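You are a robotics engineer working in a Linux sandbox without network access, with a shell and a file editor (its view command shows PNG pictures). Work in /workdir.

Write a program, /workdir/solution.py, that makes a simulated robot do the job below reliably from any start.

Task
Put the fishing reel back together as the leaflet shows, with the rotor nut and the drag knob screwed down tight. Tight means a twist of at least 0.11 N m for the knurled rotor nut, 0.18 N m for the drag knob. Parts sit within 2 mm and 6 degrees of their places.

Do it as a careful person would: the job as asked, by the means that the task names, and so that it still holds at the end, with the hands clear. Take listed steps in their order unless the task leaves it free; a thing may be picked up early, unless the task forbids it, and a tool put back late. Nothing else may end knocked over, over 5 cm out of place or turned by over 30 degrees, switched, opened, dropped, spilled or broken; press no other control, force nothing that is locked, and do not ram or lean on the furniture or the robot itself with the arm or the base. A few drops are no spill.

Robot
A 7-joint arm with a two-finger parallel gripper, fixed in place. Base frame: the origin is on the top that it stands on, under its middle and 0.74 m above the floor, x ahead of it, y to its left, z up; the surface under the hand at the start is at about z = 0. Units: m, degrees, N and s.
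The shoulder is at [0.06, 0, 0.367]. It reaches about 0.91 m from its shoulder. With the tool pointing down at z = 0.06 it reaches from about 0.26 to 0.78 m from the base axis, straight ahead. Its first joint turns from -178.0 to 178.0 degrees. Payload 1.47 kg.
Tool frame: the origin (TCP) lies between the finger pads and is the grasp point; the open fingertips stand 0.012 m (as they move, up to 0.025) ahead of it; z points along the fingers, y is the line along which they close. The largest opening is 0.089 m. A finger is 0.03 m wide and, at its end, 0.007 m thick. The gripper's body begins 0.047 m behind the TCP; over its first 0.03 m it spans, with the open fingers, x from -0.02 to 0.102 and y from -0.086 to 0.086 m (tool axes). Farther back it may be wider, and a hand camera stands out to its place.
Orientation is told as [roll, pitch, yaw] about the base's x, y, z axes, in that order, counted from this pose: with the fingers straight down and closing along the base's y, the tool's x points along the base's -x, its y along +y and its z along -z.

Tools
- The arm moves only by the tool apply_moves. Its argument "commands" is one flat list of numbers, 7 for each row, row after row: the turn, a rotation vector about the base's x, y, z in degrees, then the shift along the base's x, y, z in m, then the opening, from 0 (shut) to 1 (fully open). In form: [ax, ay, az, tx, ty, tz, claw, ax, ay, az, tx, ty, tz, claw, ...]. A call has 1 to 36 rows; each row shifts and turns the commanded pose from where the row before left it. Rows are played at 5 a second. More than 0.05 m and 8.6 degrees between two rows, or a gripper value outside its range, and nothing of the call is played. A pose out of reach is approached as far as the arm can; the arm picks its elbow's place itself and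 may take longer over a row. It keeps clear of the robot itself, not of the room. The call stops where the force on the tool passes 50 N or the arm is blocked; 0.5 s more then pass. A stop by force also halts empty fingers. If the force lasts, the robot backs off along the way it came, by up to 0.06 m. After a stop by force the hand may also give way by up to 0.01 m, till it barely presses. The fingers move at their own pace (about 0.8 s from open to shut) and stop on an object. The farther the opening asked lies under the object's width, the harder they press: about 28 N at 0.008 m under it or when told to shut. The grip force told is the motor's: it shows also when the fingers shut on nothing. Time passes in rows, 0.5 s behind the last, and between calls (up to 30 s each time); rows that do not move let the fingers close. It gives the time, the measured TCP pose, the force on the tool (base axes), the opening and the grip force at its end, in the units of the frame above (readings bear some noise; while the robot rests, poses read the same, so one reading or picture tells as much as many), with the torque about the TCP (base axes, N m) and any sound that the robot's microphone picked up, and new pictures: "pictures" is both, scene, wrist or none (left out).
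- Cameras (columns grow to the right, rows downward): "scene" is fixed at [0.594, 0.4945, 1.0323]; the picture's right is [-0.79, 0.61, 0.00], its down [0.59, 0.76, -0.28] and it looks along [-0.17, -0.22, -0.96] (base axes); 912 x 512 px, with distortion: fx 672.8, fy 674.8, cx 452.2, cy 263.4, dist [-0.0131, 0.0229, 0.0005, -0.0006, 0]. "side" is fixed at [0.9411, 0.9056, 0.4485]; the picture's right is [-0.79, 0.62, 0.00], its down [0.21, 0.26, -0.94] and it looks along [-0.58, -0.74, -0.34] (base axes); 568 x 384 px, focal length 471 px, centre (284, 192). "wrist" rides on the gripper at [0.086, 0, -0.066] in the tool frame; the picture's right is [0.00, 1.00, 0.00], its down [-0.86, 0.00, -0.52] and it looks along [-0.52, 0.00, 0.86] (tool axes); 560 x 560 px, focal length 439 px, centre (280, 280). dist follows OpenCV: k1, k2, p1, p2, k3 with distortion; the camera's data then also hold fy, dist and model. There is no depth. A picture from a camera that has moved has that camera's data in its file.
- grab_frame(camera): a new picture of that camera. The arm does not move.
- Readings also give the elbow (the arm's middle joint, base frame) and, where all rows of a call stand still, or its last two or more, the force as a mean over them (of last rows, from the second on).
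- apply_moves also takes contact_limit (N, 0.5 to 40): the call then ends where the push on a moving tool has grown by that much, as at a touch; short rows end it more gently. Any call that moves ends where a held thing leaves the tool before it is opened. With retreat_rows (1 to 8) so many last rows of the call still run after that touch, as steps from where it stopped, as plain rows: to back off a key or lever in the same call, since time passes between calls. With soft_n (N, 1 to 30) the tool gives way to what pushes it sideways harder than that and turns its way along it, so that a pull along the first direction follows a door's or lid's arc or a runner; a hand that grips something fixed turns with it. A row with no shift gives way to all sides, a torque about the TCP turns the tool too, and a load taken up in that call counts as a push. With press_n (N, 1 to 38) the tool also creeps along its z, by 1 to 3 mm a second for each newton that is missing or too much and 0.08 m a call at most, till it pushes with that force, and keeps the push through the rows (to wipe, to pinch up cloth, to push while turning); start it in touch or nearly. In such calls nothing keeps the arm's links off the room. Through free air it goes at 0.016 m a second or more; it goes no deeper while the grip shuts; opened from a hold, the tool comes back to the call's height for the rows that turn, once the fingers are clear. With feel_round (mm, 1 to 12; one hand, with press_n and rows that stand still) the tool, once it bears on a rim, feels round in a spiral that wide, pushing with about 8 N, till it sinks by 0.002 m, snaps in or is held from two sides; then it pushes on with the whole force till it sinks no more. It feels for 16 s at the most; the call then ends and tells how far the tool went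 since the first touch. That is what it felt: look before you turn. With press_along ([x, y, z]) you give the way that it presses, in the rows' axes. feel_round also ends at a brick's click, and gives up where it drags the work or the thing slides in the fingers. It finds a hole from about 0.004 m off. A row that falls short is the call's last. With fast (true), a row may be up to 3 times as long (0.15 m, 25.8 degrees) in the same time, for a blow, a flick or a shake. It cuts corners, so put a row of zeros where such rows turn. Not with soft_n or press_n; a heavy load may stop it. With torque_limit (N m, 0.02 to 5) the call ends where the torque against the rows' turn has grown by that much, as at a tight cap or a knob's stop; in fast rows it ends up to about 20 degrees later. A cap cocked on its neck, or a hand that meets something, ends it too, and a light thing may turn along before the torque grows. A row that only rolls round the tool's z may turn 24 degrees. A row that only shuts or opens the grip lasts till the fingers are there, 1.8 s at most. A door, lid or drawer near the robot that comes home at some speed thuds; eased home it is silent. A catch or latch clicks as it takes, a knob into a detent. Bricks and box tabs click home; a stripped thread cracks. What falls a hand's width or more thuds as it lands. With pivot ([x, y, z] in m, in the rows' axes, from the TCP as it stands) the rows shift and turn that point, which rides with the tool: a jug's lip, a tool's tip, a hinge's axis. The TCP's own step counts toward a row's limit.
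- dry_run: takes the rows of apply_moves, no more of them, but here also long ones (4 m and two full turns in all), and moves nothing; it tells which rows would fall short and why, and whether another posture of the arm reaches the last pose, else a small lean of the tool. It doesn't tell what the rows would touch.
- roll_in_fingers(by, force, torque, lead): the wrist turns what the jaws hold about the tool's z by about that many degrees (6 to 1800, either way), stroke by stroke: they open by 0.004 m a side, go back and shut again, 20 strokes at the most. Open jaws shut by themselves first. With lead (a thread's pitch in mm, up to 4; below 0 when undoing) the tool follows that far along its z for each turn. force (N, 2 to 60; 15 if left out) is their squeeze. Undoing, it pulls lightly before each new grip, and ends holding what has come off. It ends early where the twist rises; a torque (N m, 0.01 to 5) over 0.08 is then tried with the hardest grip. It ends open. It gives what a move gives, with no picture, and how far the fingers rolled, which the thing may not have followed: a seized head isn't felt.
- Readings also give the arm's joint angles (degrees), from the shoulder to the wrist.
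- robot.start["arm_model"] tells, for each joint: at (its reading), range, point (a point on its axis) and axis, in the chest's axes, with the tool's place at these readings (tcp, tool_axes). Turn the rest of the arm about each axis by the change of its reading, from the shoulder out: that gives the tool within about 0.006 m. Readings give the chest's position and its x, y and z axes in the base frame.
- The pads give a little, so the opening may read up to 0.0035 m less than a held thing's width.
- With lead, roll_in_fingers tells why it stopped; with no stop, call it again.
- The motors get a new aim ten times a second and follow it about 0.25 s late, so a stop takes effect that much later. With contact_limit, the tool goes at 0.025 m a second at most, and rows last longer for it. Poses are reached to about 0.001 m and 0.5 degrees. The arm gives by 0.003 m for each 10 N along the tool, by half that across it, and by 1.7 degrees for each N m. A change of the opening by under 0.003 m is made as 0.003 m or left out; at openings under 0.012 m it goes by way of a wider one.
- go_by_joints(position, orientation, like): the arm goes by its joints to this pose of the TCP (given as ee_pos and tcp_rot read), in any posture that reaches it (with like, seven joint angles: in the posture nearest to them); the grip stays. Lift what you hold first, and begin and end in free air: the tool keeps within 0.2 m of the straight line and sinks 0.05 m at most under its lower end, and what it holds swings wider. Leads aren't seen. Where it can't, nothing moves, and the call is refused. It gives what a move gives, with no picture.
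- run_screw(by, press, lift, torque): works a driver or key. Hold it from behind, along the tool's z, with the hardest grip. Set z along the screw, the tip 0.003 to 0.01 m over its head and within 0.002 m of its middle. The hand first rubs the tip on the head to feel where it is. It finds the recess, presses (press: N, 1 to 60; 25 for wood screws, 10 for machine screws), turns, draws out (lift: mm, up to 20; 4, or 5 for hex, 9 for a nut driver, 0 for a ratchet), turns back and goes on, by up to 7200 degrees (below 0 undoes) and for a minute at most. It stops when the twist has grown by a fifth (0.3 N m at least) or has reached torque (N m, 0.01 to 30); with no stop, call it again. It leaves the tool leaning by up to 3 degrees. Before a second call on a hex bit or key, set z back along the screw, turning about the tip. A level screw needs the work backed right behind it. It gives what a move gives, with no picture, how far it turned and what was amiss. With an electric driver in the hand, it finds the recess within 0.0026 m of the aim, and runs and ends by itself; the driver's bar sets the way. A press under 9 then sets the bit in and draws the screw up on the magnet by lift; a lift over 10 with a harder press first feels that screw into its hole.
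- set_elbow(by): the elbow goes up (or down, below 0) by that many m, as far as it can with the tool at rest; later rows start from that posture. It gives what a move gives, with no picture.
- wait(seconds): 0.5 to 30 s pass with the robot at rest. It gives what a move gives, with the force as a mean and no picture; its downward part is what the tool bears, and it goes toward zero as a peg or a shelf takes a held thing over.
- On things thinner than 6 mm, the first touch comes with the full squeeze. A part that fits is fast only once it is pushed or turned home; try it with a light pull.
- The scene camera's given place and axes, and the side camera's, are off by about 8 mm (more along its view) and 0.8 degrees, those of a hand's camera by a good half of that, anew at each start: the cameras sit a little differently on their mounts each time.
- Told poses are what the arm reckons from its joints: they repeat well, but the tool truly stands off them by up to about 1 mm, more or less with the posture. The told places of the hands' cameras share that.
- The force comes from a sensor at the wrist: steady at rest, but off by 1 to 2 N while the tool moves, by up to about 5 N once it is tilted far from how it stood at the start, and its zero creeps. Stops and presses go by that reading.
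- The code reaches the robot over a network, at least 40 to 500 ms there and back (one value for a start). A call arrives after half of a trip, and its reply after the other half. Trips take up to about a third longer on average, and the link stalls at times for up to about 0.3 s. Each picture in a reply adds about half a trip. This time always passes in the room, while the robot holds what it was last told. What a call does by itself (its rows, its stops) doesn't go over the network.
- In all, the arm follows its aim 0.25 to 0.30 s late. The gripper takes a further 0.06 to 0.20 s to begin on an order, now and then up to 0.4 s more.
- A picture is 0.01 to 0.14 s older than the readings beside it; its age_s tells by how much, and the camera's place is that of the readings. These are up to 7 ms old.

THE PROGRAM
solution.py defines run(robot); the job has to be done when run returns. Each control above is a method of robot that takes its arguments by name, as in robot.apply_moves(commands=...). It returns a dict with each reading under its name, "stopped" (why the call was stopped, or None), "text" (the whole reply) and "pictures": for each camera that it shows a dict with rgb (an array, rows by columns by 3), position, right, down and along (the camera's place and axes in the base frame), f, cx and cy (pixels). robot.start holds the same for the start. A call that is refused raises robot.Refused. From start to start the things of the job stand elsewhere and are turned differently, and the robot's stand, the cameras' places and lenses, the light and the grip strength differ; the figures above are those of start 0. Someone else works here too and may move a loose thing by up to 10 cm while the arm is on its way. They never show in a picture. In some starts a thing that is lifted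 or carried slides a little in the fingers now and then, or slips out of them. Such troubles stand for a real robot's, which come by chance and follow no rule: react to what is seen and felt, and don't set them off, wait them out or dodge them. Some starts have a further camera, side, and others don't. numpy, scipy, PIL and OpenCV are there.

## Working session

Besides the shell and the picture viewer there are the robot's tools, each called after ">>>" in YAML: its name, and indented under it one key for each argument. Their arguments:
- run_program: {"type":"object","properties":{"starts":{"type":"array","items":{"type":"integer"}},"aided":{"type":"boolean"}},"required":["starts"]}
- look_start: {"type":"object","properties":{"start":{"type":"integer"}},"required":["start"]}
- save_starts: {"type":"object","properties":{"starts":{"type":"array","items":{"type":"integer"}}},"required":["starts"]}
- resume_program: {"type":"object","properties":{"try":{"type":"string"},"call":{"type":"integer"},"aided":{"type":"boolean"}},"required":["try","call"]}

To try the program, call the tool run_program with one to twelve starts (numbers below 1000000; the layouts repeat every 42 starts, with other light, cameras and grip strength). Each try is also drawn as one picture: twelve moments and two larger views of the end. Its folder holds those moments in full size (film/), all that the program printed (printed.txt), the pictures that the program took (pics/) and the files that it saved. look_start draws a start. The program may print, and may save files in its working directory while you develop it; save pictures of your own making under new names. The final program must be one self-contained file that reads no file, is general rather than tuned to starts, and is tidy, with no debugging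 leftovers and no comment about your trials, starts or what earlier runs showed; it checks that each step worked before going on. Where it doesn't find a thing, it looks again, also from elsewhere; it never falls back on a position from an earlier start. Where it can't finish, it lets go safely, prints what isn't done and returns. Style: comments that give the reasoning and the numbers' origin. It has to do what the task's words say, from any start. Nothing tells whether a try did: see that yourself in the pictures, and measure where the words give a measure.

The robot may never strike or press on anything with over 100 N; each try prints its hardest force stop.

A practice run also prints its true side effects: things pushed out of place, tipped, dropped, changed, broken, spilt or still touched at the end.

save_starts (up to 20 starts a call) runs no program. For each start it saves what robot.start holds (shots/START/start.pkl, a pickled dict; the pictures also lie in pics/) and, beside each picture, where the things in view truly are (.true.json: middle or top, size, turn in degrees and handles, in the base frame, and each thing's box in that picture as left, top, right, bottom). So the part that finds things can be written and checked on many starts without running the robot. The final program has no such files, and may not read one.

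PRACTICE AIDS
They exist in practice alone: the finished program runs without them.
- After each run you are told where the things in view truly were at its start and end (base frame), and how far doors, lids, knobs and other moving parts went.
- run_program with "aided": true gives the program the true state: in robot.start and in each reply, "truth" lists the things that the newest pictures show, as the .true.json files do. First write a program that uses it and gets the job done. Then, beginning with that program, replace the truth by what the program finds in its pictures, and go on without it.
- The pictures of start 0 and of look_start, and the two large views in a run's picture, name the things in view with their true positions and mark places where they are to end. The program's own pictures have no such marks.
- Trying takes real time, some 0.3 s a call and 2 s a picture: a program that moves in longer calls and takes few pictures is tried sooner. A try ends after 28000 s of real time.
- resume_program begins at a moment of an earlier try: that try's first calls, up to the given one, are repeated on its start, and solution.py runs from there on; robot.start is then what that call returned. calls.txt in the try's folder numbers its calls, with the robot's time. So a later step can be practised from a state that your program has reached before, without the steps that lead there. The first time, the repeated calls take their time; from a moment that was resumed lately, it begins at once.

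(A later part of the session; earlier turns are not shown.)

View /workdir/runs/067_start332/film.png

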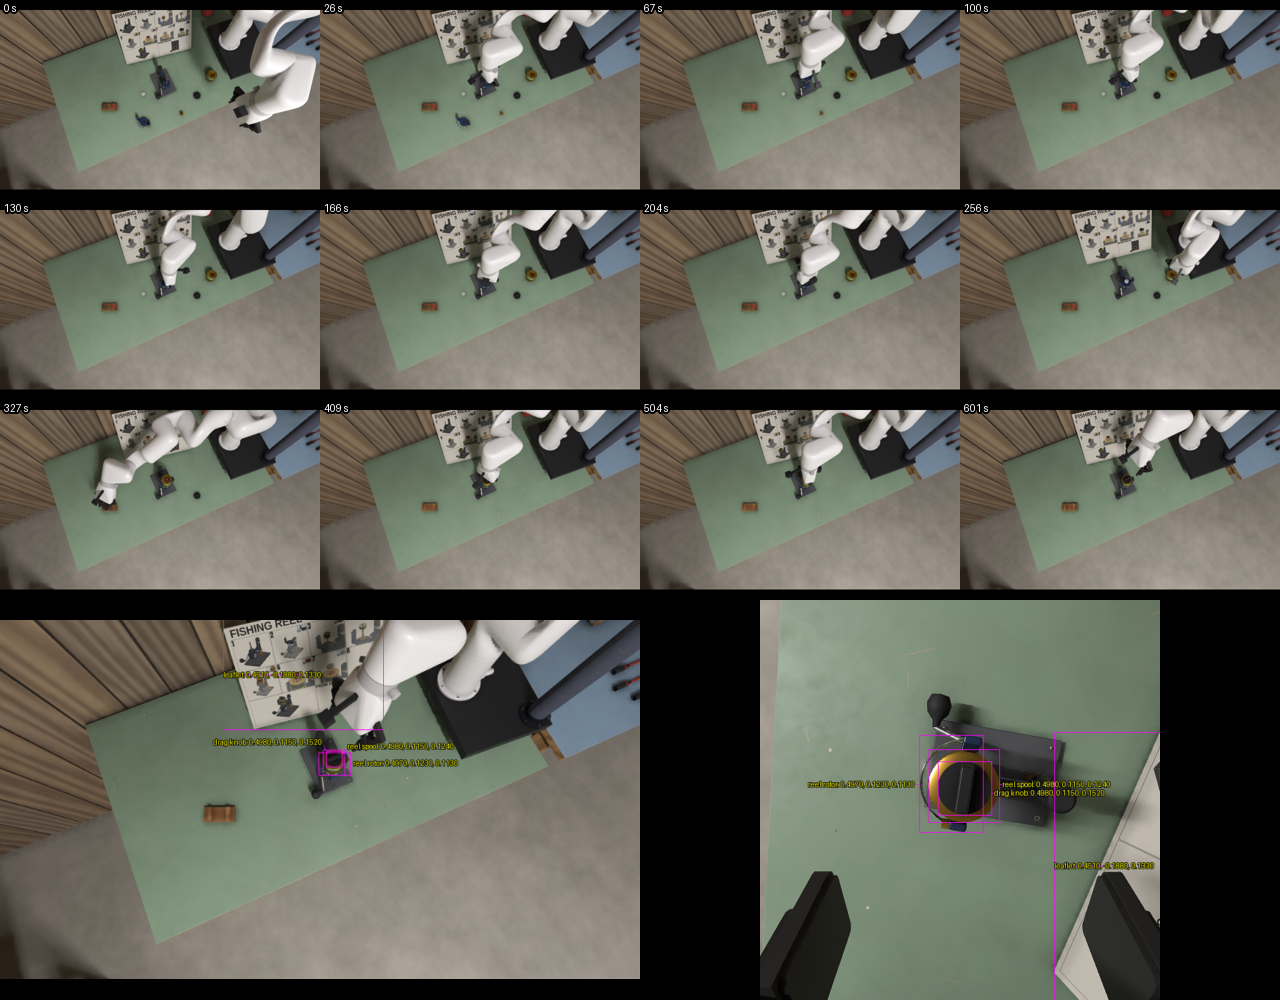

